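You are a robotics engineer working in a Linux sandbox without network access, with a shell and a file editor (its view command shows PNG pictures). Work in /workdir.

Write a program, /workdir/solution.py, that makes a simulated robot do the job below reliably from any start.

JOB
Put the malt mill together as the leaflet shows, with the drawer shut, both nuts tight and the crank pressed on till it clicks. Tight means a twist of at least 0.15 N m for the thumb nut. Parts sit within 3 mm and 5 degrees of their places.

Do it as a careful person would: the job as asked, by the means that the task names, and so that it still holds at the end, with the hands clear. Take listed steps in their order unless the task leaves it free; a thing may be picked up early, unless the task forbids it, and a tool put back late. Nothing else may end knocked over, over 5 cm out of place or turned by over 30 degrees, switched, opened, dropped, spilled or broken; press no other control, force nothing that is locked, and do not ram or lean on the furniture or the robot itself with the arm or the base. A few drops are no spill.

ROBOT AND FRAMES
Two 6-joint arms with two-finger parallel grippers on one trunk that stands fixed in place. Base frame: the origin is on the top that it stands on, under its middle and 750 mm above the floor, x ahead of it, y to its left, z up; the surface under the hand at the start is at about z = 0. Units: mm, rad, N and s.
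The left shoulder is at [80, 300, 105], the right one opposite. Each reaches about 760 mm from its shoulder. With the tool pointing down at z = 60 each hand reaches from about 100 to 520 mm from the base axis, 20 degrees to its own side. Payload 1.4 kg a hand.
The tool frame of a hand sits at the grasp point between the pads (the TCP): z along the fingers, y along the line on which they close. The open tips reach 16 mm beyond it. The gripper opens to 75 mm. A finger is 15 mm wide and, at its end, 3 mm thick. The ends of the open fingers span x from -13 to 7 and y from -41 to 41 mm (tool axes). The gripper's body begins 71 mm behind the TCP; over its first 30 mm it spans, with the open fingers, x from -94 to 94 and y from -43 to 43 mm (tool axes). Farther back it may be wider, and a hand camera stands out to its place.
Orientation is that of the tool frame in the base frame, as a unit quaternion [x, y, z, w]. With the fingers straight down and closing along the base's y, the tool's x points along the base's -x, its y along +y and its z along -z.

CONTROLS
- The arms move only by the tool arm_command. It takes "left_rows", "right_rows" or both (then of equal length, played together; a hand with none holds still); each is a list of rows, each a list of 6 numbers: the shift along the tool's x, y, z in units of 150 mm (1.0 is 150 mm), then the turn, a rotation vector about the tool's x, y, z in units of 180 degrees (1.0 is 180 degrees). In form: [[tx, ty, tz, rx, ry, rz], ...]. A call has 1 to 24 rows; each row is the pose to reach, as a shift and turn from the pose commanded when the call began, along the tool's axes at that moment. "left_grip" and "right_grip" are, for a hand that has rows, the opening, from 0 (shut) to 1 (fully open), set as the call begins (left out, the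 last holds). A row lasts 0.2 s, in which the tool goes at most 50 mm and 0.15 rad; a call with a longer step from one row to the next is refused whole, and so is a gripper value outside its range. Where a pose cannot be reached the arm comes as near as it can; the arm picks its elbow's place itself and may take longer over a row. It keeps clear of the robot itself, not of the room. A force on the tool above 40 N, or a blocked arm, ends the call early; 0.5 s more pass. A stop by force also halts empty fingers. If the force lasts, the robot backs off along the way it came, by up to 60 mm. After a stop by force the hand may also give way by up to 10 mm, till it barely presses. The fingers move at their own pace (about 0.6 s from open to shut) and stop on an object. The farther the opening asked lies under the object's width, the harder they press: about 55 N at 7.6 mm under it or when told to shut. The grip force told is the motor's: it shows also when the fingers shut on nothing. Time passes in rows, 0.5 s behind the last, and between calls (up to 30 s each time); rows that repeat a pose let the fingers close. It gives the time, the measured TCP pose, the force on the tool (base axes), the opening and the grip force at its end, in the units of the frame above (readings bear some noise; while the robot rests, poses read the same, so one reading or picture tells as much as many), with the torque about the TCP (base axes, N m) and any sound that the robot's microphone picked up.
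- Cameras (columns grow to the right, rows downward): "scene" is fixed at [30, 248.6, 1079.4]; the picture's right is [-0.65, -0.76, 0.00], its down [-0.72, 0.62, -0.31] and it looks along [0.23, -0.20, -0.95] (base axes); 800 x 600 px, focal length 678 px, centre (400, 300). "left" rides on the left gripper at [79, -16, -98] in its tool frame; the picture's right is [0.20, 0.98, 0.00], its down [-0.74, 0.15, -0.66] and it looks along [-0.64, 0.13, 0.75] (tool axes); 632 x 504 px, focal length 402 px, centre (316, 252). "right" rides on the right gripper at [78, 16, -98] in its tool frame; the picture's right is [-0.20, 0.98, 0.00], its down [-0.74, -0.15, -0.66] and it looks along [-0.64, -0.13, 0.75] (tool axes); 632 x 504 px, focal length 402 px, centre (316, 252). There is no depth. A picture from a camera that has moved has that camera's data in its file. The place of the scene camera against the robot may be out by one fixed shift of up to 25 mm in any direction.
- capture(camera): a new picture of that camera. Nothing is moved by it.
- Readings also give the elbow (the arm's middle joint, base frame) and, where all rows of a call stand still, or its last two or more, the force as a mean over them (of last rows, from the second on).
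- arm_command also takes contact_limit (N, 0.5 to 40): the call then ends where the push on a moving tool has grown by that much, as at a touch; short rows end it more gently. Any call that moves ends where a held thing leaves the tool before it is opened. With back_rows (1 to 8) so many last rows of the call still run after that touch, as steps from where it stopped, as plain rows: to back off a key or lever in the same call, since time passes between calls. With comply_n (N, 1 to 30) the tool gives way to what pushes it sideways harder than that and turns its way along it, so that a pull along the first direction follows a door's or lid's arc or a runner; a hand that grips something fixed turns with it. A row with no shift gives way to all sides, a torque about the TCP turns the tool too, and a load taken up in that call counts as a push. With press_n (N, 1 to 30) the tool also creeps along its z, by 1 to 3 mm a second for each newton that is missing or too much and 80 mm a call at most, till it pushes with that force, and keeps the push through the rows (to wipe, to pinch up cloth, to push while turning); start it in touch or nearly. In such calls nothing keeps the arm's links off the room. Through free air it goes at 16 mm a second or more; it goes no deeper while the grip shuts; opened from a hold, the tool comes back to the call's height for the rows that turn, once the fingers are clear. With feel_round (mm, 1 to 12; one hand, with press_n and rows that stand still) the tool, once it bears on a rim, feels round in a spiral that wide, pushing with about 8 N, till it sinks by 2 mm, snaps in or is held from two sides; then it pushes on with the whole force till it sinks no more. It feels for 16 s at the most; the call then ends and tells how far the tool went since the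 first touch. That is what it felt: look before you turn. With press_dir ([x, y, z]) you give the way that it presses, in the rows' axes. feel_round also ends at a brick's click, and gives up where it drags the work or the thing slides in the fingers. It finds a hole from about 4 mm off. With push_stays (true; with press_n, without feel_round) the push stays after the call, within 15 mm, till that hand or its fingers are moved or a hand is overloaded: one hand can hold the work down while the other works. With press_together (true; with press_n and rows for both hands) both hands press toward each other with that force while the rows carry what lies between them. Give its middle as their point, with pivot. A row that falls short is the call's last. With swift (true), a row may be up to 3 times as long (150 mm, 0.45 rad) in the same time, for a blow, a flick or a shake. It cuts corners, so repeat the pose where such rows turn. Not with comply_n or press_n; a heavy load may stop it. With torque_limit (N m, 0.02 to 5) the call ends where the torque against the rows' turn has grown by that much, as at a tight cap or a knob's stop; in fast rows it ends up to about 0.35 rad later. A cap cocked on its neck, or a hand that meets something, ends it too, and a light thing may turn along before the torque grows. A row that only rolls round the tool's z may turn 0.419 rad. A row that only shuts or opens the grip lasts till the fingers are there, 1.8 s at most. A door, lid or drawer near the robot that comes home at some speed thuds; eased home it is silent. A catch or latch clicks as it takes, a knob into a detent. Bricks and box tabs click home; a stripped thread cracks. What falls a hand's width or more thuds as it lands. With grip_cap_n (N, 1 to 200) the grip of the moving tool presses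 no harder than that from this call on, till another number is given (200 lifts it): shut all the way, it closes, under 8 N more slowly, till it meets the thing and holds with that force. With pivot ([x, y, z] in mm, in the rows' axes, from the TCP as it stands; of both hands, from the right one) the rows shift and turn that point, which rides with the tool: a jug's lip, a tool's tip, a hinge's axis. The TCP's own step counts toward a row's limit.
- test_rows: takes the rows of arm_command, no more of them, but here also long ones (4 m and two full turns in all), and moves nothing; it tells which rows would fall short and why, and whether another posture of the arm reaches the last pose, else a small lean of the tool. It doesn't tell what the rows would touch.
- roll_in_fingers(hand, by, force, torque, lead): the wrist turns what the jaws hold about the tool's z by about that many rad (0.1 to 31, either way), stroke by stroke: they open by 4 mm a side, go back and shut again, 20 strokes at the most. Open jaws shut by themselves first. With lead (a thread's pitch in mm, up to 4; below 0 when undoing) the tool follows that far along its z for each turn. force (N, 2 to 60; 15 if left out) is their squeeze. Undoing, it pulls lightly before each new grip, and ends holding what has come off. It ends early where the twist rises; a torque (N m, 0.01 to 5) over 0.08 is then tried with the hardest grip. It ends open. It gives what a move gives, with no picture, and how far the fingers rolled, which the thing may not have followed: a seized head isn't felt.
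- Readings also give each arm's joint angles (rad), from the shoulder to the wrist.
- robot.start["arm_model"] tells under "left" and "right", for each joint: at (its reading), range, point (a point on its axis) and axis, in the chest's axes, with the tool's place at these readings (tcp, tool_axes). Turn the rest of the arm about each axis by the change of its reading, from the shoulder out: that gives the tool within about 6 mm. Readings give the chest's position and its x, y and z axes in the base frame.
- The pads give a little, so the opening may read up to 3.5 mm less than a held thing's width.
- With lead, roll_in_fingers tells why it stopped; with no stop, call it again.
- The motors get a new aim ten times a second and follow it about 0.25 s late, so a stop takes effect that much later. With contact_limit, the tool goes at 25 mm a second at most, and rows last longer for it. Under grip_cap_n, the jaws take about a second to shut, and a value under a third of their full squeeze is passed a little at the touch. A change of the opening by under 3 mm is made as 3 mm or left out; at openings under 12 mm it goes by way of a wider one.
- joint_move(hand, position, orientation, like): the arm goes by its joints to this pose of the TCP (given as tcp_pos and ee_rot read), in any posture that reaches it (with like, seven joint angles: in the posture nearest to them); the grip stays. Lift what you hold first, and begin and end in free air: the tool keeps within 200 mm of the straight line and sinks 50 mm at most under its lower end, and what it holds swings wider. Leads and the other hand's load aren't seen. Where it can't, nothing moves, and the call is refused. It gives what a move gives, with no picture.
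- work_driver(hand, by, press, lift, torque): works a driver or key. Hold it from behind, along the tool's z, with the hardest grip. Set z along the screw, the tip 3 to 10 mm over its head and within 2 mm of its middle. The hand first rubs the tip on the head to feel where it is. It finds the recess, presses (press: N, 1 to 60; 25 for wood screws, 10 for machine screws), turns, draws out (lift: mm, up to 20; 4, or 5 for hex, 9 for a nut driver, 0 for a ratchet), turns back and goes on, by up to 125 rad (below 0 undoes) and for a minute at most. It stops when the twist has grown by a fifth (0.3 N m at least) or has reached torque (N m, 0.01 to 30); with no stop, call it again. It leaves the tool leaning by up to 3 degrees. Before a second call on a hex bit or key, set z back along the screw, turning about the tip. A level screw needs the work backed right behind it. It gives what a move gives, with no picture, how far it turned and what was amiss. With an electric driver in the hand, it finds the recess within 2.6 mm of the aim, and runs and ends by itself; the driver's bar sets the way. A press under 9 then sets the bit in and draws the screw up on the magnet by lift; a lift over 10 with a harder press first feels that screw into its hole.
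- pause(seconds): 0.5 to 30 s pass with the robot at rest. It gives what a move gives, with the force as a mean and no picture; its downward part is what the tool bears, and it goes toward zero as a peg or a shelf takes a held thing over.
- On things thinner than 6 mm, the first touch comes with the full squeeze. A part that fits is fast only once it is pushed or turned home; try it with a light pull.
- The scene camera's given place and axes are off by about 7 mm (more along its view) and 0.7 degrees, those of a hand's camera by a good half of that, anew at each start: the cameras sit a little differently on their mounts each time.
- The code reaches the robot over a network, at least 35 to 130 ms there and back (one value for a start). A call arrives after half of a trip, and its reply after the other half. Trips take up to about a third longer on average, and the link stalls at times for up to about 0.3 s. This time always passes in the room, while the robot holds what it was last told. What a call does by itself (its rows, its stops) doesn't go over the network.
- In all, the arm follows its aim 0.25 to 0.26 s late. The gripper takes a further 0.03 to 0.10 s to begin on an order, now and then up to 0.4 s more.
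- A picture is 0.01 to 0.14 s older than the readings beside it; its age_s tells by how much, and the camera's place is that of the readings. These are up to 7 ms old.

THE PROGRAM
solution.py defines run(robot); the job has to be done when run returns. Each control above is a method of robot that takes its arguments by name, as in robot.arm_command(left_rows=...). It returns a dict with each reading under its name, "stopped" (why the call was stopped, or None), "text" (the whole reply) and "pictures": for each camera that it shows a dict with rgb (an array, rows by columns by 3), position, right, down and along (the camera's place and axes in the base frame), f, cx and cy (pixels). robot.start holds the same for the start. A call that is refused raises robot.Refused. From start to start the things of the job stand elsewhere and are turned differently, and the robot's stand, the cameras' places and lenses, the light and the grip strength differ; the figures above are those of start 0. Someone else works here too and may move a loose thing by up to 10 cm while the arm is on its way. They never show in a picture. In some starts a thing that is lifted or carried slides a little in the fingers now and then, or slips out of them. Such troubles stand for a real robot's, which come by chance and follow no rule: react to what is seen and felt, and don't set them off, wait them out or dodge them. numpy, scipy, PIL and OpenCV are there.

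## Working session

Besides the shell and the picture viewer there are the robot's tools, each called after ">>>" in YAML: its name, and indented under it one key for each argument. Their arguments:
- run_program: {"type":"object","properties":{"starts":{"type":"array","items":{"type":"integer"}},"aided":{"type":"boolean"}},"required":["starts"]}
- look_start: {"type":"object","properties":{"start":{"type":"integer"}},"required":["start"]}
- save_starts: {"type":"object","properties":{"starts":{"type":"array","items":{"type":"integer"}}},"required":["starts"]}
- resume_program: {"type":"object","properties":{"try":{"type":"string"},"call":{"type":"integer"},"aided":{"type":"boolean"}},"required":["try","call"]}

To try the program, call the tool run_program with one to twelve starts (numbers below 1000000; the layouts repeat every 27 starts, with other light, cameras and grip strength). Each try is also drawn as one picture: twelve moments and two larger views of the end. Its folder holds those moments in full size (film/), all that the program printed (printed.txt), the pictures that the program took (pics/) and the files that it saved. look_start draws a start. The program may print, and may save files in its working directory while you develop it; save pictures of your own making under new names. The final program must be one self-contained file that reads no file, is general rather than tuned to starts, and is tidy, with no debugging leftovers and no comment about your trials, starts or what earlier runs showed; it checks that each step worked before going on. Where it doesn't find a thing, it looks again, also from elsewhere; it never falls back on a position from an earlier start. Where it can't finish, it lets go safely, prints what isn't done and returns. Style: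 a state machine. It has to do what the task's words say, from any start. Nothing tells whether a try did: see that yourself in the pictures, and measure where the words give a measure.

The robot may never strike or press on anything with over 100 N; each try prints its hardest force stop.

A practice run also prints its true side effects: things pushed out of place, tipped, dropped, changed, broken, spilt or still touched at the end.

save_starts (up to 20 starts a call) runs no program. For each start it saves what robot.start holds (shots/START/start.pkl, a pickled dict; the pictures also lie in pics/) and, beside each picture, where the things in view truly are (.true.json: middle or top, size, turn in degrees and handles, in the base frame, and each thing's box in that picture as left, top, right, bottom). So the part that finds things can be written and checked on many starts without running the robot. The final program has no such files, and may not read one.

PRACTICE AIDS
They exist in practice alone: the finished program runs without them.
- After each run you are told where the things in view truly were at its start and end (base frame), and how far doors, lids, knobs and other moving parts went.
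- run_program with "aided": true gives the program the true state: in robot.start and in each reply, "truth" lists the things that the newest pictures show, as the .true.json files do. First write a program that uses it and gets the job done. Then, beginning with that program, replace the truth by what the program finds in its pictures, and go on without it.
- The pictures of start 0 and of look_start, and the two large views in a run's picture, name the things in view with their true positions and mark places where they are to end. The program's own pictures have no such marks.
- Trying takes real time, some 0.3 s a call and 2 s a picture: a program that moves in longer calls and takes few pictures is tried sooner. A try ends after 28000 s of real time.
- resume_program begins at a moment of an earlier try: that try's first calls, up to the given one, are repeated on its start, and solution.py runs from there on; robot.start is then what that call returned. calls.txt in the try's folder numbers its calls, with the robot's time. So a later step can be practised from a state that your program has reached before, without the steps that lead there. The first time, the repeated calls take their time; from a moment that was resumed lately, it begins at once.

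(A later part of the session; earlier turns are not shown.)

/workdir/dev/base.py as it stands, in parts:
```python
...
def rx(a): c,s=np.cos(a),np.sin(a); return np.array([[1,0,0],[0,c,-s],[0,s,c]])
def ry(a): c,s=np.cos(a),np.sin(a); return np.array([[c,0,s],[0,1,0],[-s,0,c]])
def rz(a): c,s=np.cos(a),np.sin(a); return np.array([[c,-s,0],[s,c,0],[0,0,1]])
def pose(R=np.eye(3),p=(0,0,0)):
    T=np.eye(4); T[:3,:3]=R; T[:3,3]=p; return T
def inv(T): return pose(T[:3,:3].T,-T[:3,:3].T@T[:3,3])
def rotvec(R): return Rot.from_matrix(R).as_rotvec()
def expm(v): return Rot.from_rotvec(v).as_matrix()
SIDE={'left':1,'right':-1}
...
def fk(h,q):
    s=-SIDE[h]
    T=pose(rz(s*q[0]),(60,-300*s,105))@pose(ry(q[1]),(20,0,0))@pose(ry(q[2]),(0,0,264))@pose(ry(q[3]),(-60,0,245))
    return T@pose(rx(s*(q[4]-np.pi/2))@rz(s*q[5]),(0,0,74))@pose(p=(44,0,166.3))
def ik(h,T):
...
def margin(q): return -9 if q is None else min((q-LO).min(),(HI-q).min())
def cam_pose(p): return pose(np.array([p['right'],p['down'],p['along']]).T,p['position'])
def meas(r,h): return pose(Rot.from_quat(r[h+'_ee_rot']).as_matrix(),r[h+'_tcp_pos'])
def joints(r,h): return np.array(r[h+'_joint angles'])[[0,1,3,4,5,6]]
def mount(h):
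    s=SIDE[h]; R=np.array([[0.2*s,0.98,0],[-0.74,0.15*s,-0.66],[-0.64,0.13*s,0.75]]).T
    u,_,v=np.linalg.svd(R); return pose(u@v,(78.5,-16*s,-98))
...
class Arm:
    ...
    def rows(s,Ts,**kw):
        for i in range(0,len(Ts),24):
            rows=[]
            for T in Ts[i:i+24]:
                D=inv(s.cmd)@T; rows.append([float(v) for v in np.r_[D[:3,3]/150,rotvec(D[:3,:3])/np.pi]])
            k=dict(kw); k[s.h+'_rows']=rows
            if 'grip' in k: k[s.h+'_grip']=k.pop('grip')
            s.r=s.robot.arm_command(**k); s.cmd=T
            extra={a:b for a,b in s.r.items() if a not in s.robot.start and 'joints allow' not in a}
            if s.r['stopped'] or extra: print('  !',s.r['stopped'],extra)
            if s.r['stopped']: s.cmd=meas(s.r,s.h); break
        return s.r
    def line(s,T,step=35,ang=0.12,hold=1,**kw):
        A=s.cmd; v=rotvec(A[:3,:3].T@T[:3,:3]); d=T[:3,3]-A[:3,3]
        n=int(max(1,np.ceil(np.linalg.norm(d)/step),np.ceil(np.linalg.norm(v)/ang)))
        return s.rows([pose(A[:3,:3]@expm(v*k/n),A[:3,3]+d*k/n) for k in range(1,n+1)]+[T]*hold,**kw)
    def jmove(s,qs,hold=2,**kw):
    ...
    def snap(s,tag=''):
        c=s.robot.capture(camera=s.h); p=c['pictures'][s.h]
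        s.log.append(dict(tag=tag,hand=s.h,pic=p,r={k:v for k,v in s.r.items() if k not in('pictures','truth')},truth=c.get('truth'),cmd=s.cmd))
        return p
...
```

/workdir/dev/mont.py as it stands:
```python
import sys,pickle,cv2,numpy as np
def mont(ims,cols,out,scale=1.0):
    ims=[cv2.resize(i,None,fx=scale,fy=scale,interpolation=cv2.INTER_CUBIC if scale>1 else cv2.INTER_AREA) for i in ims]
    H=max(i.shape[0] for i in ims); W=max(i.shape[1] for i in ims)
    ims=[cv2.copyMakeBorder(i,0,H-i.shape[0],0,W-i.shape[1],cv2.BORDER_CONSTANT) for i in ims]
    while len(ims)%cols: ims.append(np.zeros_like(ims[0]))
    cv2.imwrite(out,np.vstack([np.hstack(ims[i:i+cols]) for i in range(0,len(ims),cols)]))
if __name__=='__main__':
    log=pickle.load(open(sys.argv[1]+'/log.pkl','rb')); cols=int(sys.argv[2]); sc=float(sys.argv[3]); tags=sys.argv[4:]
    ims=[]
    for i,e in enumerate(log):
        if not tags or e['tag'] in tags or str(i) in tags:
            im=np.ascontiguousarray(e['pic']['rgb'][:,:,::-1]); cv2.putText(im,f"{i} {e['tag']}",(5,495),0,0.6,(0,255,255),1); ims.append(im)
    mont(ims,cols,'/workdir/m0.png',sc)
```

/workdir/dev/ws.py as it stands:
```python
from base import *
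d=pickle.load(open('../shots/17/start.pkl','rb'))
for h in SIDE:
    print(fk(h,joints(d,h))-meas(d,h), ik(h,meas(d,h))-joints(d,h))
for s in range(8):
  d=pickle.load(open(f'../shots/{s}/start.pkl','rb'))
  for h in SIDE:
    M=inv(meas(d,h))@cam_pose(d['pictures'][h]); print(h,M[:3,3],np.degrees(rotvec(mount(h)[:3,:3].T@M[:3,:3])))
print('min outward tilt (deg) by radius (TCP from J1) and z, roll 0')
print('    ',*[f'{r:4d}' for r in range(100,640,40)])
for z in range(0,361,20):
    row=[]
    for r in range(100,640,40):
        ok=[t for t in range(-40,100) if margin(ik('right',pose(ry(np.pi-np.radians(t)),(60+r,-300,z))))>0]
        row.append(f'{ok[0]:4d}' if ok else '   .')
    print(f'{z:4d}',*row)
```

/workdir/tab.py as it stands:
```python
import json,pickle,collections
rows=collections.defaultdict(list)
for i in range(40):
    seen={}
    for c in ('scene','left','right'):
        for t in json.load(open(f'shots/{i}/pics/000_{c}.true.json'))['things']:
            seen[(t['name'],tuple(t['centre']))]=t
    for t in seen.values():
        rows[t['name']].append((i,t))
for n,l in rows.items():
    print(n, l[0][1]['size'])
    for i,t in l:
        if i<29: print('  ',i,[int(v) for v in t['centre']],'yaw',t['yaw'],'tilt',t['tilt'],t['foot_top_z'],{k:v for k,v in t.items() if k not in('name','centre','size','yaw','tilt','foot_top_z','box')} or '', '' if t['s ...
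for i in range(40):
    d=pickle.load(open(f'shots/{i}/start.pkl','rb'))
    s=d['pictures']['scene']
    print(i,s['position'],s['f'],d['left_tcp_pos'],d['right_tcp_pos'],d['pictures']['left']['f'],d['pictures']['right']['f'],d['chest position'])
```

View /workdir/m1.png

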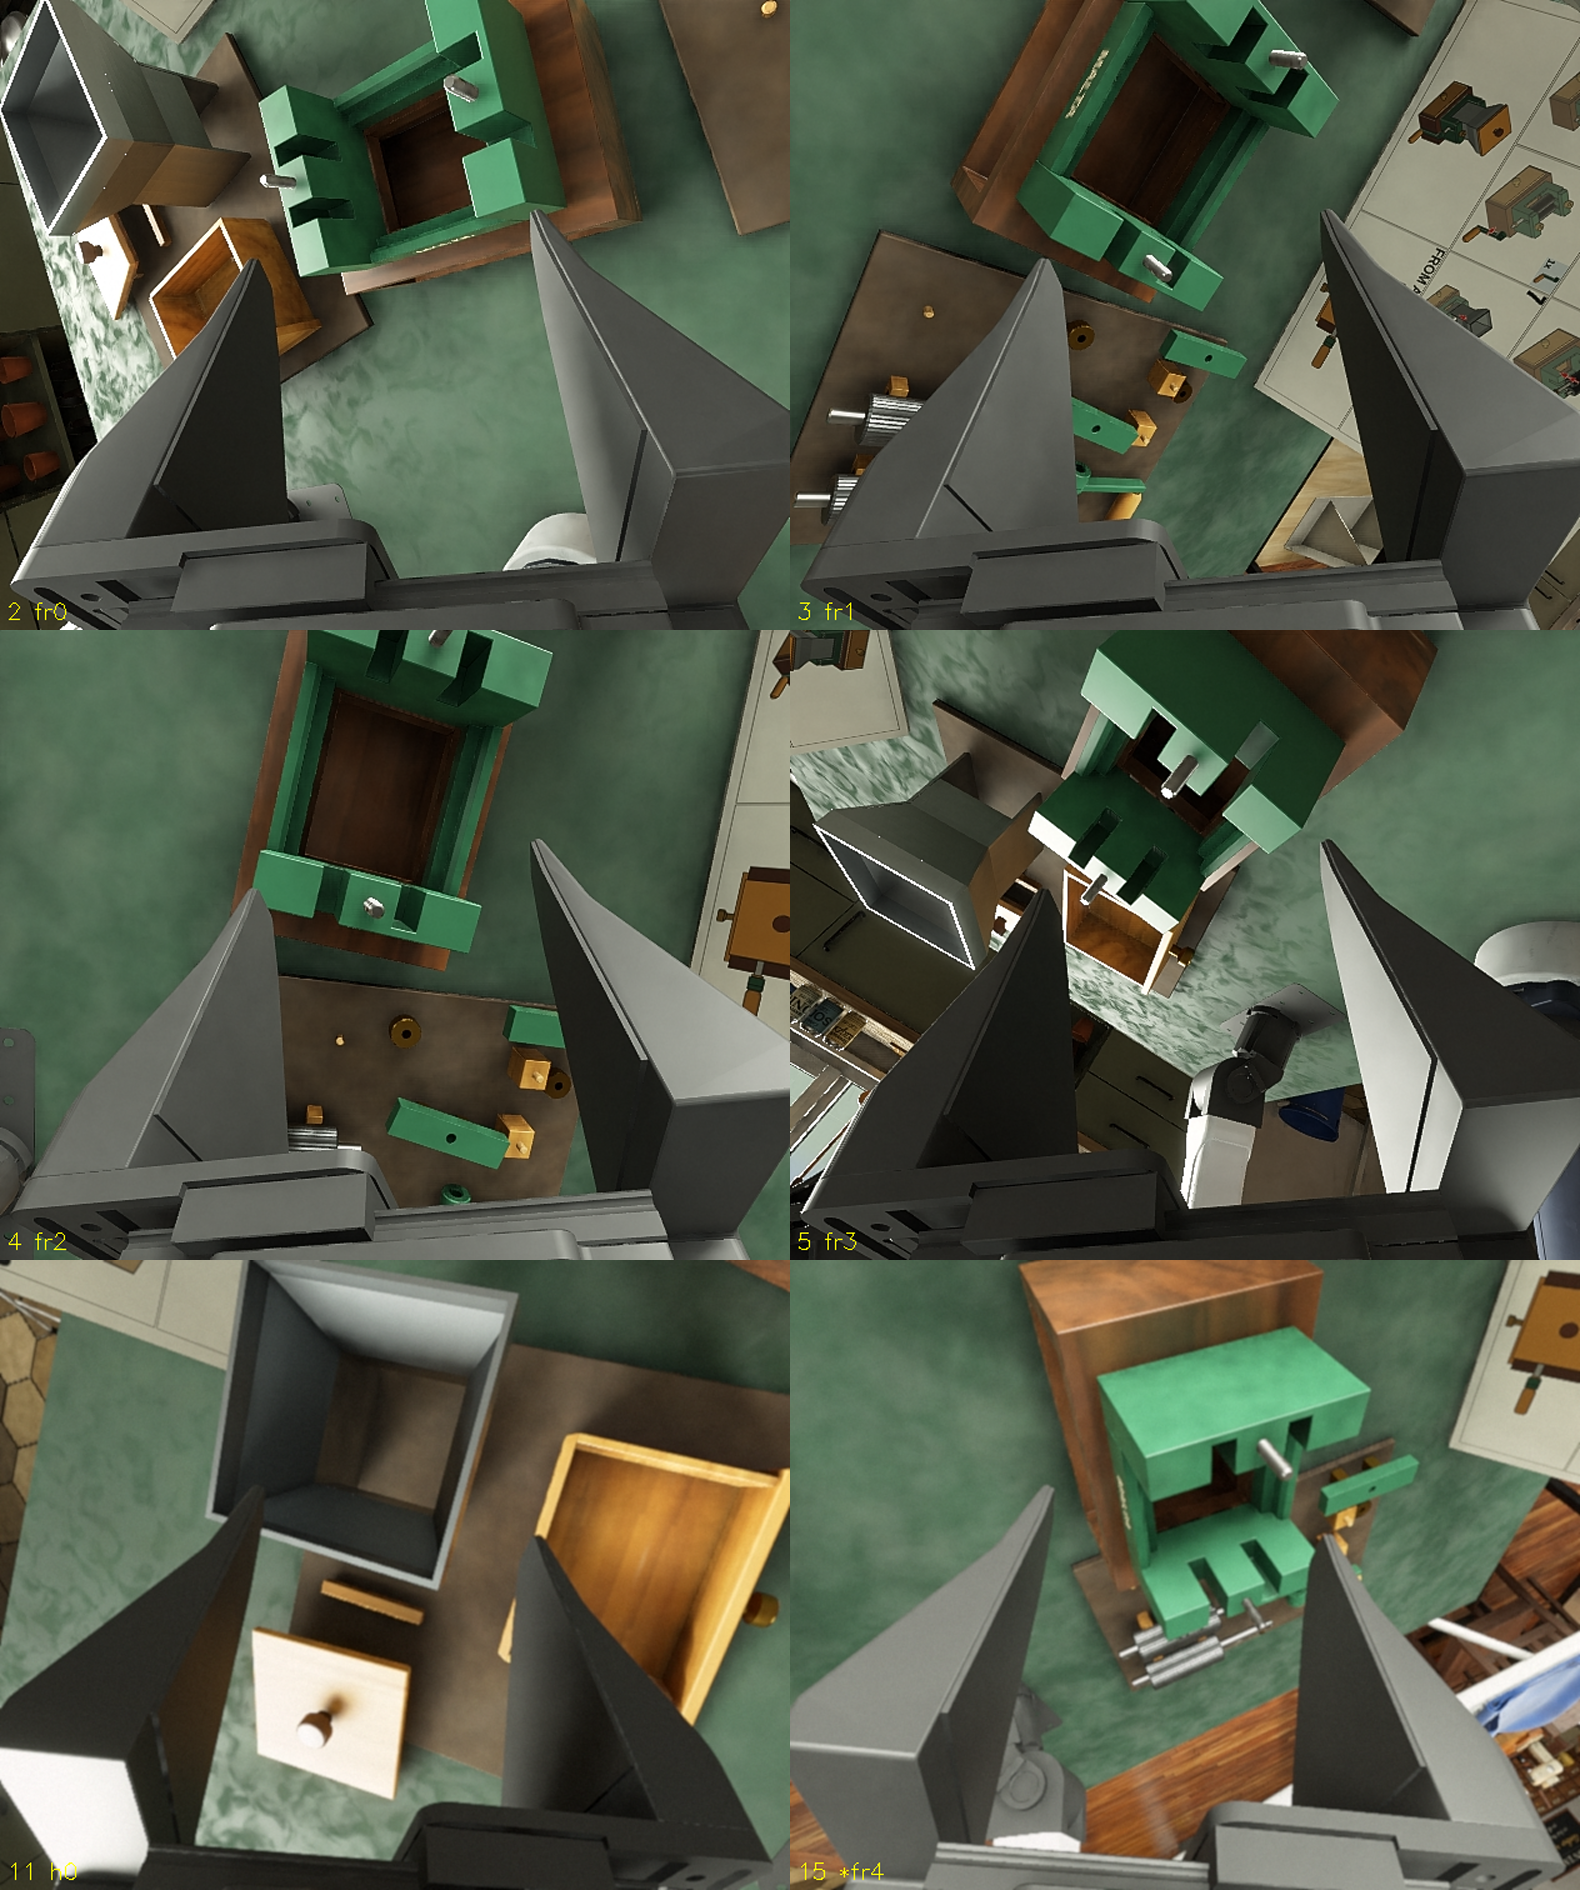

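View /workdir/m0.png

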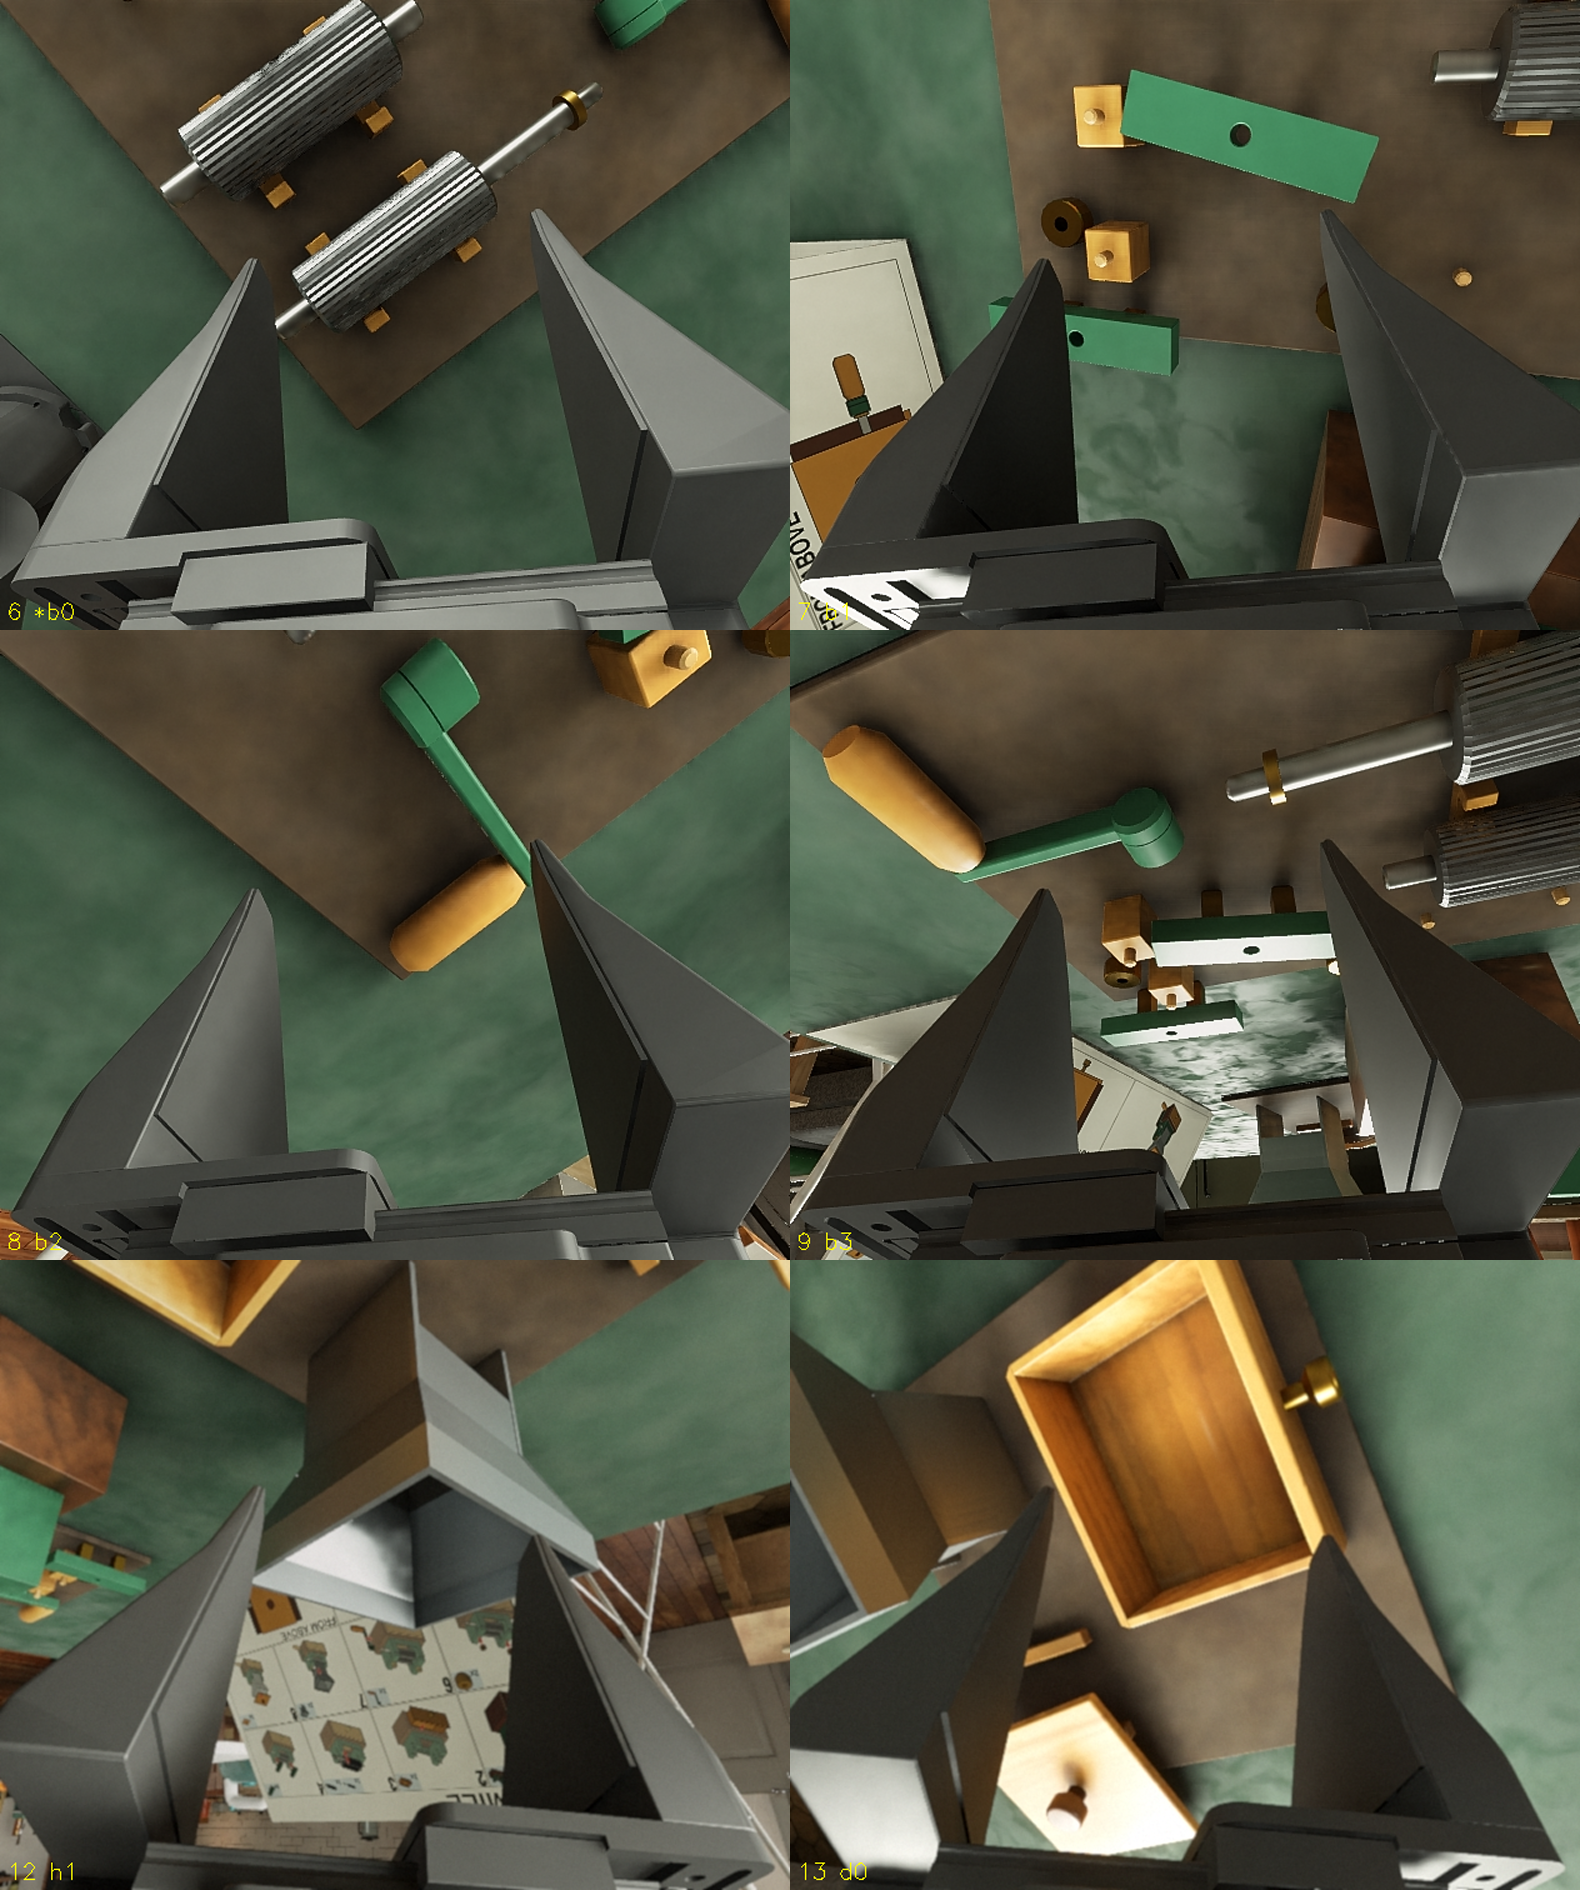

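```bash
cd /workdir
sed -i "s/and 'joints allow' not in a}/and 'joints allow' not in a and 'mean force' not in a}/" dev/base.py
cat > solution.py <<'E'
import sys; sys.path.insert(0,'/workdir/dev')
from base import *
def run(robot):
    rng=np.random.default_rng(1)
    R=Arm(robot,'right'); L=Arm(robot,'left')
    upT=lambda h:pose(ry(np.pi-0.7),(330,300*SIDE[h],280))
    R.snap('s'); L.snap('s')
    R.line(upT('right'),hold=3); L.line(upT('left'),hold=3)
    F=[t for t in robot.start['truth'] if 'frame' in t['name']][0]['centre']
    for A in (R,L):
        s=SIDE[A.h]; views=[]
        while len(views)<45:
            p=np.array([rng.uniform(130,430),s*rng.uniform(-80,380),rng.uniform(210,340)])
            Rm=Rot.random(random_state=rng).as_matrix(); T=pose(Rm,p); q=ik(A.h,T)
            if margin(q)<0.08 or Rm[2,2]>-0.4: continue
            C=T@mount(A.h); f=(inv(C)@[F[0],F[1],100,1])[:3]; u=f[:2]/f[2]*401.5+[316,252]
            if f[2]<150 or not(200<u[0]<430 and 110<u[1]<230): continue
            pts=np.array([T@[x,y,-71,1] for x in(-94,94) for y in(-70,70)])
            if pts[:,2].min()<200 or pts[:,0].max()>520 or np.hypot(pts[:,0],pts[:,1]).min()<150: continue
            views.append(q)
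        q=ik(A.h,A.cmd)
        while views:
            k=int(np.argmin([np.abs(v-q).sum() for v in views])); q1=views.pop(k)
            ok=all(fk(A.h,q+(q1-q)*u)[2,3]>195 for u in np.linspace(0,1,10))
            A.jmove([q1] if ok else [ik(A.h,upT(A.h)),q1]); q=q1; A.snap('v')
        A.jmove([ik(A.h,upT(A.h))])
    pickle.dump(R.log+L.log,open('log.pkl','wb'))
E
```

```text
(no output)
```

>>> run_program:
  starts: [4,31]
  aided: true

```text
start 4: the program ran to its end; ended at 199 s after 188 calls; force stops 0; side effects: none; picture: runs/006_start4/film.png
truly, at the start (base frame, mm): malt mill frame middle [286.0, -31.0, 77.0], turned -97.0 degrees; short roller middle [251.0, -263.0, 30.0], turned -92.0 degrees; drive roller middle [272.0, -328.0, 30.0], turned -92.0 degrees; bearing cap middle [370.0, -248.0, 24.0], turned -107.0 degrees; bearing cap middle [444.0, -167.0, 24.0], turned -94.0 degrees; mill hopper middle [434.0, 213.0, 80.0], turned -81.0 degrees; hopper lid middle [417.0, 433.0, 31.0], turned -166.0 degrees; grist drawer middle [266.0, 233.0, 36.0], turned -81.0 degrees; thumb nut middle [454.0, -214.0, 16.0], turned 73.0 degrees; thumb nut middle [332.0, -180.0, 16.0], turned -139.0 degrees; mill crank middle [424.0, -346.0, 19.0], turned -2.0 degrees; hopper board middle [343.0, 275.0, 9.0], turned -81.0 degrees; roller board middle [336.0, -273.0, 20.0], turned -92.0 degrees; malt mill leaflet middle [651.0, 11.0, 133.0], turned -88.0 degrees
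truly, at the end (base frame, mm): malt mill frame middle [286.0, -31.0, 77.0], turned -97.0 degrees; short roller middle [251.0, -263.0, 30.0], turned -92.0 degrees; drive roller middle [272.0, -328.0, 30.0], turned -92.0 degrees; bearing cap middle [370.0, -248.0, 24.0], turned -107.0 degrees; bearing cap middle [444.0, -167.0, 24.0], turned -94.0 degrees; mill hopper middle [434.0, 213.0, 80.0], turned -81.0 degrees; grist drawer middle [266.0, 233.0, 36.0], turned -81.0 degrees; thumb nut middle [454.0, -214.0, 16.0], turned 73.0 degrees; thumb nut middle [332.0, -180.0, 16.0], turned -139.0 degrees; mill crank middle [424.0, -346.0, 19.0], turned -2.0 degrees; hopper board middle [343.0, 275.0, 9.0], turned -81.0 degrees; roller board middle [336.0, -273.0, 20.0], turned -92.0 degrees

start 31: the program ran to its end; ended at 209 s after 188 calls; force stops 0; side effects: none; picture: runs/006_start31/film.png
truly, at the start (base frame, mm): malt mill frame middle [286.0, -31.0, 77.0], turned -97.0 degrees; short roller middle [251.0, -263.0, 30.0], turned -92.0 degrees; drive roller middle [272.0, -328.0, 30.0], turned -92.0 degrees; bearing cap middle [370.0, -248.0, 24.0], turned -107.0 degrees; bearing cap middle [444.0, -167.0, 24.0], turned -94.0 degrees; mill hopper middle [434.0, 213.0, 80.0], turned -81.0 degrees; hopper lid middle [417.0, 433.0, 31.0], turned -166.0 degrees; grist drawer middle [266.0, 233.0, 36.0], turned -81.0 degrees; thumb nut middle [454.0, -214.0, 16.0], turned 73.0 degrees; thumb nut middle [332.0, -180.0, 16.0], turned -139.0 degrees; mill crank middle [424.0, -346.0, 19.0], turned -2.0 degrees; hopper board middle [343.0, 275.0, 9.0], turned -81.0 degrees; roller board middle [336.0, -273.0, 20.0], turned -92.0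 degrees; malt mill leaflet middle [651.0, 11.0, 133.0], turned -88.0 degrees
truly, at the end (base frame, mm): malt mill frame middle [286.0, -31.0, 77.0], turned -97.0 degrees; short roller middle [251.0, -263.0, 30.0], turned -92.0 degrees; drive roller middle [272.0, -328.0, 30.0], turned -92.0 degrees; bearing cap middle [370.0, -248.0, 24.0], turned -107.0 degrees; bearing cap middle [444.0, -167.0, 24.0], turned -94.0 degrees; mill hopper middle [434.0, 213.0, 80.0], turned -81.0 degrees; hopper lid middle [417.0, 433.0, 31.0], turned -166.0 degrees; grist drawer middle [266.0, 233.0, 36.0], turned -81.0 degrees; thumb nut middle [454.0, -214.0, 16.0], turned 73.0 degrees; thumb nut middle [332.0, -180.0, 16.0], turned -139.0 degrees; mill crank middle [424.0, -346.0, 19.0], turned -2.0 degrees; hopper board middle [343.0, 275.0, 9.0], turned -81.0 degrees; roller board middle [336.0, -273.0, 20.0], turned -92.0 degrees
```

```bash
cd /workdir/dev; cat > sfm.py <<'E'
from base import *
import scipy.sparse as sp, scipy.sparse.linalg as spl
run=sys.argv[1]
log=pickle.load(open(run+'/log.pkl','rb'))
def gmask(h):
    m=np.full((504,632),255,np.uint8)
    P=np.array([[0,430],[60,340],[185,195],[225,195],[245,400],[330,400],[330,435],[465,435],[410,160],[440,150],[490,210],[632,310],[632,504],[0,504]])
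    if h=='left': P=np.c_[632-P[:,0],P[:,1]+8]; P[-2:,1]=504
    cv2.fillPoly(m,[P.astype(np.int32)],0); return m
sift=cv2.SIFT_create(2500,contrastThreshold=0.02)
K=[];D=[]
for e in log:
    k,d=sift.detectAndCompute(cv2.cvtColor(e['pic']['rgb'],cv2.COLOR_RGB2GRAY),gmask(e['hand']))
    K.append((np.array([p.pt for p in k])+0.25-[316,252])/401.5); d=np.sqrt(d/d.sum(1,keepdims=True)); D.append(d)
C=[cam_pose(e['pic']) for e in log]
for c in C:
    u,_,v=np.linalg.svd(c[:3,:3]); c[:3,:3]=u@v
n=len(log); par={}
def find(a):
    while par.setdefault(a,a)!=a: par[a]=par[par[a]]; a=par[a]
    return a
np_=0
for i in range(n):
    for j in range(i):
        if C[i][:3,2]@C[j][:3,2]<0.6: continue
        S=D[i]@D[j].T; b=S.argmax(1); s1=S[np.arange(len(b)),b]; mut=S.argmax(0)[b]==np.arange(len(b)); S[np.arange(len(b)),b]=0; s2=S.max(1)
        ok=np.nonzero(mut&(np.sqrt(np.maximum(2-2*s1,0))<0.72*np.sqrt(2-2*s2)))[0]
        if len(ok)<20: continue
        E,m=cv2.findEssentialMat(K[i][ok],K[j][b[ok]],np.eye(3),cv2.USAC_ACCURATE,0.999,0.8/400)
        if E is None or m.sum()<18: continue
        np_+=1
        for a in ok[m.ravel()>0]: par[find((i,a))]=find((j,b[a]))
tr={}
for a in list(par): tr.setdefault(find(a),[]).append(a)
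tr=[t for t in tr.values() if len(t)>=3 and len({a[0] for a in t})==len(t)]
print(np_,'pairs',len(tr),'tracks')
ci=np.array([a[0] for t in tr for a in t]); pi=np.array([k for k,t in enumerate(tr) for a in t]); uv=np.array([K[a[0]][a[1]] for t in tr for a in t])
R=np.array([c[:3,:3] for c in C]); P=np.array([c[:3,3] for c in C]); R0=R.copy(); P0=P.copy()
def skew(v):
    S=np.zeros(v.shape+(3,)); S[...,0,1]=-v[...,2];S[...,0,2]=v[...,1];S[...,1,0]=v[...,2];S[...,1,2]=-v[...,0];S[...,2,0]=-v[...,1];S[...,2,1]=v[...,0]; return S
# points as anchor + direction/inverse depth
anchor=np.array([P[t[0][0]] for t in tr]); dirs=np.array([R[t[0][0]]@np.r_[K[t[0][0]][t[0][1]],1] for t in tr]); dirs/=np.linalg.norm(dirs,axis=1,keepdims=True)
rho=np.clip(-dirs[:,2]/np.maximum(anchor[:,2]-50,50),1/1500,1/100)
for it in range(60):
    sig=max(0.5,40*0.85**it)
    e1=np.cross(dirs,[0.3,0.5,0.81]); e1/=np.linalg.norm(e1,axis=1,keepdims=True); e2=np.cross(dirs,e1)
    v=dirs[pi]+rho[pi,None]*(anchor[pi]-P[ci]); c=np.einsum('nji,nj->ni',R[ci],v); z=np.maximum(c[:,2],0.05)
    r=(c[:,:2]/z[:,None]-uv)*401.5; w=1/(1+(r**2).sum(1)/sig**2)/max(sig,.5)**2
    Jp=np.zeros((len(r),2,3)); Jp[:,0,0]=Jp[:,1,1]=401.5/z; Jp[:,:,2]=-401.5*c[:,:2]/z[:,None]**2
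    Jw=Jp@R[ci].transpose(0,2,1)
    A=np.concatenate([Jw@skew(v),-Jw*rho[pi,None,None]],2); B=Jw@np.stack([e1[pi],e2[pi],anchor[pi]-P[ci]],2)
    V=np.zeros((len(tr),3,3)); np.add.at(V,pi,w[:,None,None]*B.transpose(0,2,1)@B); V+=np.diag([1,1,1e4])+V*np.eye(3)*1e-4
    gv=np.zeros((len(tr),3)); np.add.at(gv,pi,w[:,None]*np.einsum('nij,ni->nj',B,r))
    U=np.zeros((n,6,6)); np.add.at(U,ci,w[:,None,None]*A.transpose(0,2,1)@A); gu=np.zeros((n,6)); np.add.at(gu,ci,w[:,None]*np.einsum('nij,ni->nj',A,r))
    pw=np.r_[[1/0.06**2]*3,[1/12**2]*3]; U+=np.diag(pw); gu+=pw*np.c_[Rot.from_matrix(R@R0.transpose(0,2,1)).as_rotvec(),P-P0]
    Wb=w[:,None,None]*A.transpose(0,2,1)@B
    rows=(ci[:,None,None]*6+np.arange(6)[None,:,None]+0*np.arange(3)).ravel(); cols=(pi[:,None,None]*3+0*np.arange(6)[None,:,None]+np.arange(3)).ravel()
    W=sp.csr_matrix((Wb.ravel(),(rows,cols)),shape=(6*n,3*len(tr))); Vi=sp.bsr_matrix((np.linalg.inv(V),np.arange(len(tr)),np.arange(len(tr)+1))).tocsr()
    S=sp.block_diag(U).toarray()-(W@Vi@W.T).toarray(); du=np.linalg.solve(S,-gu.ravel()+W@(Vi@gv.ravel())); dv=(Vi@(-gv.ravel()-W.T@du)).reshape(-1,3); du=du.reshape(-1,6)
    R=Rot.from_rotvec(du[:,:3]).as_matrix()@R; P=P+du[:,3:]; dirs=dirs+e1*dv[:,:1]+e2*dv[:,1:2]; dirs/=np.linalg.norm(dirs,axis=1,keepdims=True); rho=np.clip(rho+dv[:,2],1e-5,1/40)
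rn=np.hypot(*r.T); print('median',np.median(rn),'inl',(rn<1).mean()); cnt=np.bincount(ci,rn<1,n); print(cnt.astype(int))
pickle.dump(dict(R=R,P=P,R0=R0,P0=P0,cnt=cnt,X=anchor+dirs/rho[:,None]),open(run+'/sfm.pkl','wb'))
for i in range(0,n,6): print(log[i]['hand'],joints(log[i]['r'],log[i]['hand']),P[i]-P0[i],np.degrees(rotvec(R[i]@R0[i].T)))
E
export OMP_NUM_THREADS=1; (time python3 sfm.py ../runs/006_start4 > a.txt) 2>&1 | grep real & python3 sfm.py ../runs/006_start31 > b.txt; wait; cat a.txt; head -5 b.txt
```

```text
real	0m20.743s
1021 pairs 3852 tracks
median 0.2544179458059733 inl 0.8665242683148519
[  0 182 319 329 306 165 238 119 107 270 196 210 216 128 118 144 131 112  39  97 110  55  60  72  11  57  12  53 191 242 304 273 341 278 352 297 180 263 183 291 217 352
 298 211 386 121   0 313 323 199 392 444 255 153 182  65 406 353 412 351 483 388 155 382 386 208 419 174 244 198 169 257 261 277 161 218 199 162 119  58 142 182 243 275
 134 124 187 145  57  57  59  60]
right [0.01 0.43 1.27 1.43 1.57 0.01] [0. 0. 0.] [0. 0. 0.]
right [ 0.95 -0.    1.46  1.45  1.58 -0.1 ] [-1.63  3.27  0.02] [-0.19 -2.72 -0.48]
right [ 0.26 -0.45  2.    1.26  0.65  0.24] [ 1.59 -0.24 -1.84] [ 0.09 -2.64 -0.42]
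right [ 0.12 -0.01  1.68  1.4   0.66  1.36] [-5.05 -5.34  4.72] [ 0.16 -2.53 -0.46]
right [ 0.36 -0.3   1.91  1.19  0.97  1.74] [-4.65 -3.29  0.94] [-0.08 -2.55 -0.18]
right [ 0.37 -0.43  1.76  1.36  1.39 -0.97] [-4.08  4.47  2.3 ] [ 0.43 -2.71 -0.48]
right [ 1.1  -0.68  1.89  1.4   1.96 -1.84] [-11.44   1.75  -0.39] [ 0.11 -2.74 -0.2 ]
right [ 0.35 -0.99  2.08  1.25  1.45 -1.61] [-7.65  4.06 -1.16] [ 0.78 -3.19 -0.18]
left [ 0.72 -0.55  1.87  1.12  1.43 -0.56] [-2.57  0.55 -4.2 ] [0.72 2.39 1.87]
left [ 0.85 -0.24  1.58  1.37  1.53 -1.36] [-1.93  6.54 -4.81] [1.46 1.93 2.63]
left [ 0.08 -0.38  1.58  1.42  0.95 -1.8 ] [-6.68 -5.49 -8.11] [-1.92  2.86  1.65]
left [ 1.56 -1.06  2.1   1.29  2.34 -1.21] [ 5.31  0.52 -7.85] [ 0.71 -1.73 -0.4 ]
left [0.34 0.09 1.57 1.27 0.66 0.32] [ 6.88 -4.9  14.3 ] [0.8  3.5  2.02]
left [0.59 0.   1.36 1.45 0.95 1.04] [ 9.03 -5.73  4.76] [1.82 2.94 2.6 ]
left [ 0.17 -0.13  1.74  1.17  0.7   1.66] [13.92 -0.29  6.48] [-0.57  3.43  2.06]
left [ 0.65 -0.03  1.62  1.13  1.19  1.5 ] [13.73 -0.31  2.31] [1.43 2.66 2.71]
1031 pairs 3402 tracks
median 0.24720354753850493 inl 0.8660995101830369
[  0 189 348 306 301 163 257 141 143 286 196 238 242 176 155 176 120 131  37 123 167  74  89 110   8  78  12  65 198 222 318 255 313 286 326 259 133 233 151 277 183 347
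 315 221 382 121   0 272 250 168 277 307 256 135 150  41 295 266 250 230 351 246 112 282 289 194 301  99 150 162 151 205 171 194 153 184 182 138 105  56 112 129 189 194
  99 111 165 115  42  45  62  42]
```

```bash
cd /workdir/dev; cat > errfit.py <<'E'
from base import *
from scipy.optimize import least_squares
def chain(h,q,tw=None):
    s=-SIDE[h]; Ts=[]
    steps=[pose(rz(s*q[0]),(60,-300*s,105)),pose(ry(q[1]),(20,0,0)),pose(ry(q[2]),(0,0,264)),pose(ry(q[3]),(-60,0,245)),pose(rx(s*(q[4]-np.pi/2)),(0,0,74)),pose(rz(s*q[5]))]
    T=np.eye(4)
    for S in steps: T=T@S; Ts.append(T)
    ax=[s*Ts[0][:3,2],Ts[1][:3,1],Ts[2][:3,1],Ts[3][:3,1],s*Ts[4][:3,0],s*Ts[5][:3,2]]
    return Ts,ax
def torque(h,q):
    Ts,ax=chain(h,q); coms=[(1,(0,0,132),1.4),(2,(-50,0,125),1.0),(3,(-10,0,50),.45),(4,(0,0,10),.4),(5,(10,0,70),.7)]
    t=np.zeros(6)
    for k,c,m in coms:
        p=(Ts[k]@np.r_[c,1])[:3]
        for j in range(k+1): t[j]+=ax[j]@np.cross(p-Ts[j][:3,3],[0,0,-9.81e-3*m])
    return t
if __name__=='__main__':
  for run in sys.argv[1:]:
    log=pickle.load(open(run+'/log.pkl','rb')); S=pickle.load(open(run+'/sfm.pkl','rb'))
    for h in SIDE:
        I=[i for i,e in enumerate(log) if e['hand']==h and S['cnt'][i]>100]
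        Q=np.array([ik(h,meas(log[i]['r'],h)) for i in I]); M=np.mean([inv(meas(log[i]['r'],h))@cam_pose(log[i]['pic']) for i in I],0)
        u,_,v=np.linalg.svd(M[:3,:3]); M[:3,:3]=u@v
        Q=np.array([ik(h,pose(S['R0'][i],S['P0'][i])@inv(M)) for i in I])
        dq=np.array([np.sign(joints(log[i]['r'],h)-joints(log[i-1]['r'],h)) for i in I])
        tau=np.array([torque(h,q) for q in Q])
        def res(x,mode):
            G=pose(expm(x[:3]*.01),x[3:6]); out=[]
            for k,i in enumerate(I):
                q=Q[k]+np.radians(x[7:13])
                if 'c' in mode: q=q+np.radians(x[19:25]*tau[k])
                if 'b' in mode: q=q+np.radians(x[25:31]*np.tanh(tau[k]/0.03))
                if 'd' in mode: q=q+np.radians(x[31:37]*dq[k])
                if 'g' in mode: q=q+np.radians(x[37:43]*(Q[k]-Q.mean(0)))
                T=fk(h,q)@M@pose(expm(np.radians(x[13:16])),x[16:19])
                O=G@pose(S['R'][i],S['P'][i]*(1+x[6]*.01))
                out.append(np.r_[(O[:3,3]-T[:3,3]),200*rotvec(O[:3,:3]@T[:3,:3].T)])
            return np.r_[np.ravel(out),x[:3]*.3,x[3:6]*.03,x[6:]*0.05]
        for mode in ('','c','cb','cbd','cbdg'):
            f=least_squares(res,np.zeros(43),args=(mode,),loss='soft_l1',max_nfev=15); r=f.fun[:6*len(I)].reshape(-1,6); x=f.x
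            print(run[-7:],h,mode,'rms mm',np.sqrt((r[:,:3]**2).mean(0)),'deg',np.degrees(np.sqrt((r[:,3:]**2).mean(0))/200))
            if mode in('','cbdg'): print('    G',x[:7],'off',x[7:13],'mount',x[13:19]); 
            if mode=='cbdg': print('    c',x[19:25],'b',x[25:31],'d',x[31:37],'g',x[37:43])
E
export OMP_NUM_THREADS=1; python3 errfit.py ../runs/006_start4 > a.txt & python3 errfit.py ../runs/006_start31 > b.txt; wait; cat a.txt b.txt
```

```text
_start4 left  rms mm [0.81 0.77 0.46] deg [0.36 0.36 0.49]
    G [ -1.42   5.16   0.42 -30.26  -2.84  11.77   1.56] off [-0.74  0.1  -0.08  3.61 -1.92  3.24] mount [-0.21 -0.06  0.06 -1.38 -0.25 -2.92]
_start4 left c rms mm [0.93 0.75 0.48] deg [0.24 0.31 0.45]
_start4 left cb rms mm [0.87 0.75 0.52] deg [0.17 0.3  0.44]
_start4 left cbd rms mm [0.81 0.67 0.49] deg [0.16 0.29 0.41]
_start4 left cbdg rms mm [0.81 0.78 0.5 ] deg [0.15 0.3  0.4 ]
    G [ -0.39   6.22  -0.01 -34.97  -0.05   8.62   1.72] off [-0.5   0.28 -0.94  1.52 -1.8   3.13] mount [-0.12 -0.05  0.03 -1.3  -0.79 -2.59]
    c [-0.   -0.05  0.44  0.09 -0.13  0.63] b [ 0.    0.18 -0.95  2.16  0.13  0.02] d [-0.11 -0.02 -0.03  0.02 -0.03 -0.05] g [ 0.05  0.64 -0.54 -0.56 -0.61 -0.  ]
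_start4 right  rms mm [0.47 0.37 0.31] deg [0.19 0.17 0.14]
    G [  0.04   5.73  -0.28 -15.8    1.34  11.31   1.4 ] off [-0.57  0.55 -0.85  0.82 -0.55  0.37] mount [-0.11 -0.02 -0.37  0.47  3.96 -1.08]
_start4 right c rms mm [0.47 0.35 0.25] deg [0.11 0.08 0.12]
_start4 right cb rms mm [0.46 0.32 0.24] deg [0.1  0.07 0.12]
_start4 right cbd rms mm [0.47 0.3  0.23] deg [0.1  0.07 0.1 ]
_start4 right cbdg rms mm [0.46 0.29 0.25] deg [0.08 0.07 0.09]
    G [ -0.46   6.48  -0.44 -18.51   2.04   5.96   2.15] off [-0.63  0.9  -1.09  0.22 -0.59  0.41] mount [-0.05  0.03 -0.32  0.41  2.77 -1.28]
    c [ 0.   -0.15  0.36  0.18  0.64  2.13] b [-0.    0.09 -1.09  0.22  0.07 -0.09] d [-0.06 -0.01 -0.01 -0.   -0.01 -0.02] g [ 0.12  1.65  0.17 -0.03 -0.06 -0.04]
start31 left  rms mm [0.8  0.87 0.54] deg [0.37 0.41 0.42]
    G [ -1.18   5.55   3.96 -18.49  -4.94  13.27   1.14] off [-2.87  0.26 -0.5   3.91 -1.99  2.55] mount [ 0.37  0.21 -0.54 -0.82 -1.12 -1.22]
start31 left c rms mm [0.89 0.79 0.55] deg [0.23 0.35 0.4 ]
start31 left cb rms mm [0.87 0.8  0.59] deg [0.18 0.33 0.39]
start31 left cbd rms mm [0.79 0.73 0.55] deg [0.17 0.31 0.35]
start31 left cbdg rms mm [0.75 0.74 0.54] deg [0.16 0.32 0.35]
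    G [  0.06   6.52   0.84 -30.55   1.26   9.42   1.16] off [-1.1   0.35 -1.01  0.48 -1.82  2.4 ] mount [ 0.43  0.17 -0.58 -0.74 -1.61 -0.63]
    c [-0.   -0.03  0.41 -0.07  0.15 -3.4 ] b [-0.    0.16 -1.    3.5   0.12  0.24] d [-0.11 -0.03 -0.06  0.04 -0.05 -0.05] g [ 0.01  0.55 -0.44 -0.79 -0.4   0.03]
start31 right  rms mm [0.49 0.56 0.35] deg [0.17 0.17 0.14]
    G [  0.46   6.09  -0.3  -15.78   3.58  13.62   0.8 ] off [-0.38  0.52 -0.76  0.78 -0.62  0.74] mount [0.36 0.25 0.01 0.72 4.25 1.43]
start31 right c rms mm [0.47 0.54 0.28] deg [0.11 0.09 0.13]
start31 right cb rms mm [0.46 0.5  0.24] deg [0.09 0.08 0.12]
start31 right cbd rms mm [0.45 0.46 0.22] deg [0.09 0.08 0.1 ]
start31 right cbdg rms mm [0.47 0.44 0.24] deg [0.07 0.07 0.09]
    G [  0.04   6.56  -0.39 -17.54   3.16  10.25   1.1 ] off [-0.38  0.82 -0.82  0.27 -0.65  0.77] mount [0.42 0.31 0.05 0.71 3.73 1.32]
    c [-0.   -0.21  0.27  0.03  1.07  2.07] b [-0.    0.11 -0.81  0.28  0.1  -0.09] d [-0.08  0.01 -0.01 -0.02 -0.03 -0.  ] g [ 0.13  1.8  -0.13 -0.11  0.32 -0.02]
```

```bash
cd /workdir/dev; cat > ortho.py <<'E'
from errfit import *
from mont import mont
def load(run):
    """SfM camera poses put in the base frame by the right arm's kinematics."""
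    log=pickle.load(open(run+'/log.pkl','rb')); S=pickle.load(open(run+'/sfm.pkl','rb'))
    G=pose(expm(np.array([0.04,5.73,-.28])*.01),(-15.8,1.34,11.31))
    for i,e in enumerate(log): e['C']=G@pose(S['R'][i],S['P'][i]*1.014); e['cnt']=S['cnt'][i]
    X=S['X']*1.014@G[:3,:3].T+G[:3,3]
    return [e for e in log if e['cnt']>50],X
def warp(e,T,ext,res):
    u,v=np.meshgrid(np.arange(ext[0],ext[1],res),np.arange(ext[3],ext[2],-res))
    M=inv(e['C'])@T; c=np.stack([u,v,0*u,0*u+1],-1)@M.T
    px=(c[...,:2]/c[...,2:3]*401.5+[315.5,251.5]).astype(np.float32)
    ok=(c[...,2]>0)&(px[...,0]>0)&(px[...,0]<631)&(px[...,1]>0)&(px[...,1]<400)
    return cv2.remap(e['pic']['rgb'],px[...,0],px[...,1],cv2.INTER_CUBIC),ok
def grid(im,ext,res,step=10):
    im=np.ascontiguousarray(im[:,:,::-1]); o=im.copy()
    for x in range(int(np.ceil(ext[0]/step))*step,int(ext[1]),step):
        p=int((x-ext[0])/res); cv2.line(o,(p,0),(p,9999),(255,255,255)); 
        if x%(2*step)==0: cv2.putText(im,str(x),(p+1,10),0,.35,(0,255,255)); cv2.putText(o,str(x),(p+1,10),0,.35,(0,255,255))
    for y in range(int(np.ceil(ext[2]/step))*step,int(ext[3]),step):
        p=int((ext[3]-y)/res); cv2.line(o,(0,p),(9999,p),(255,255,255))
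        if y%(2*step)==0: cv2.putText(im,str(y),(0,p-1),0,.35,(0,255,255)); cv2.putText(o,str(y),(0,p-1),0,.35,(0,255,255))
    return cv2.addWeighted(im,.8,o,.2,0)
def med(log,T,ext,res,mincos=0.5):
    ims=[]
    for e in log:
        c=(inv(T)@e['C'])[:3,3]-[(ext[0]+ext[1])/2,(ext[2]+ext[3])/2,0]
        if c[2]/np.linalg.norm(c)<mincos: continue
        im,ok=warp(e,T,ext,res); im=im.astype(np.float32); im[~ok]=np.nan; ims.append(im)
    return grid(np.nan_to_num(np.nanmedian(ims,0)).astype(np.uint8),ext,res)
if __name__=='__main__':
    log,X=load('../runs/006_start4')
    k=(abs(X[:,2])<25)&(X[:,0]>100)&(X[:,0]<560)&(abs(X[:,1])<450); print(np.histogram(X[k,2],25,(-25,25)))
    F=pose(rz(np.radians(-97)),(286,-31,0))
    ims=[med(log,F@pose(p=(0,0,z)),(-95,95,-70,70),0.36) for z in (60,68,76,84,124,132)]
    mont(ims,3,'../m0.png')
E
python3 ortho.py 2>&1 | grep -v Warn
```

```text
(array([  0,   0,   1,   0,   1,   1,   1,   1,   2,   2,   5,  11,  25,  91,  74,  46, 142, 181,  54,  37,  29,  20,  29,  30,  31]), array([-25., -23., -21., -19., -17., -15., -13., -11.,  -9.,  -7.,  -5.,  -3.,  -1.,   1.,   3.,   5.,   7.,   9.,  11.,  13.,  15.,  17.,  19.,  21.,  23.,  25.]))
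```

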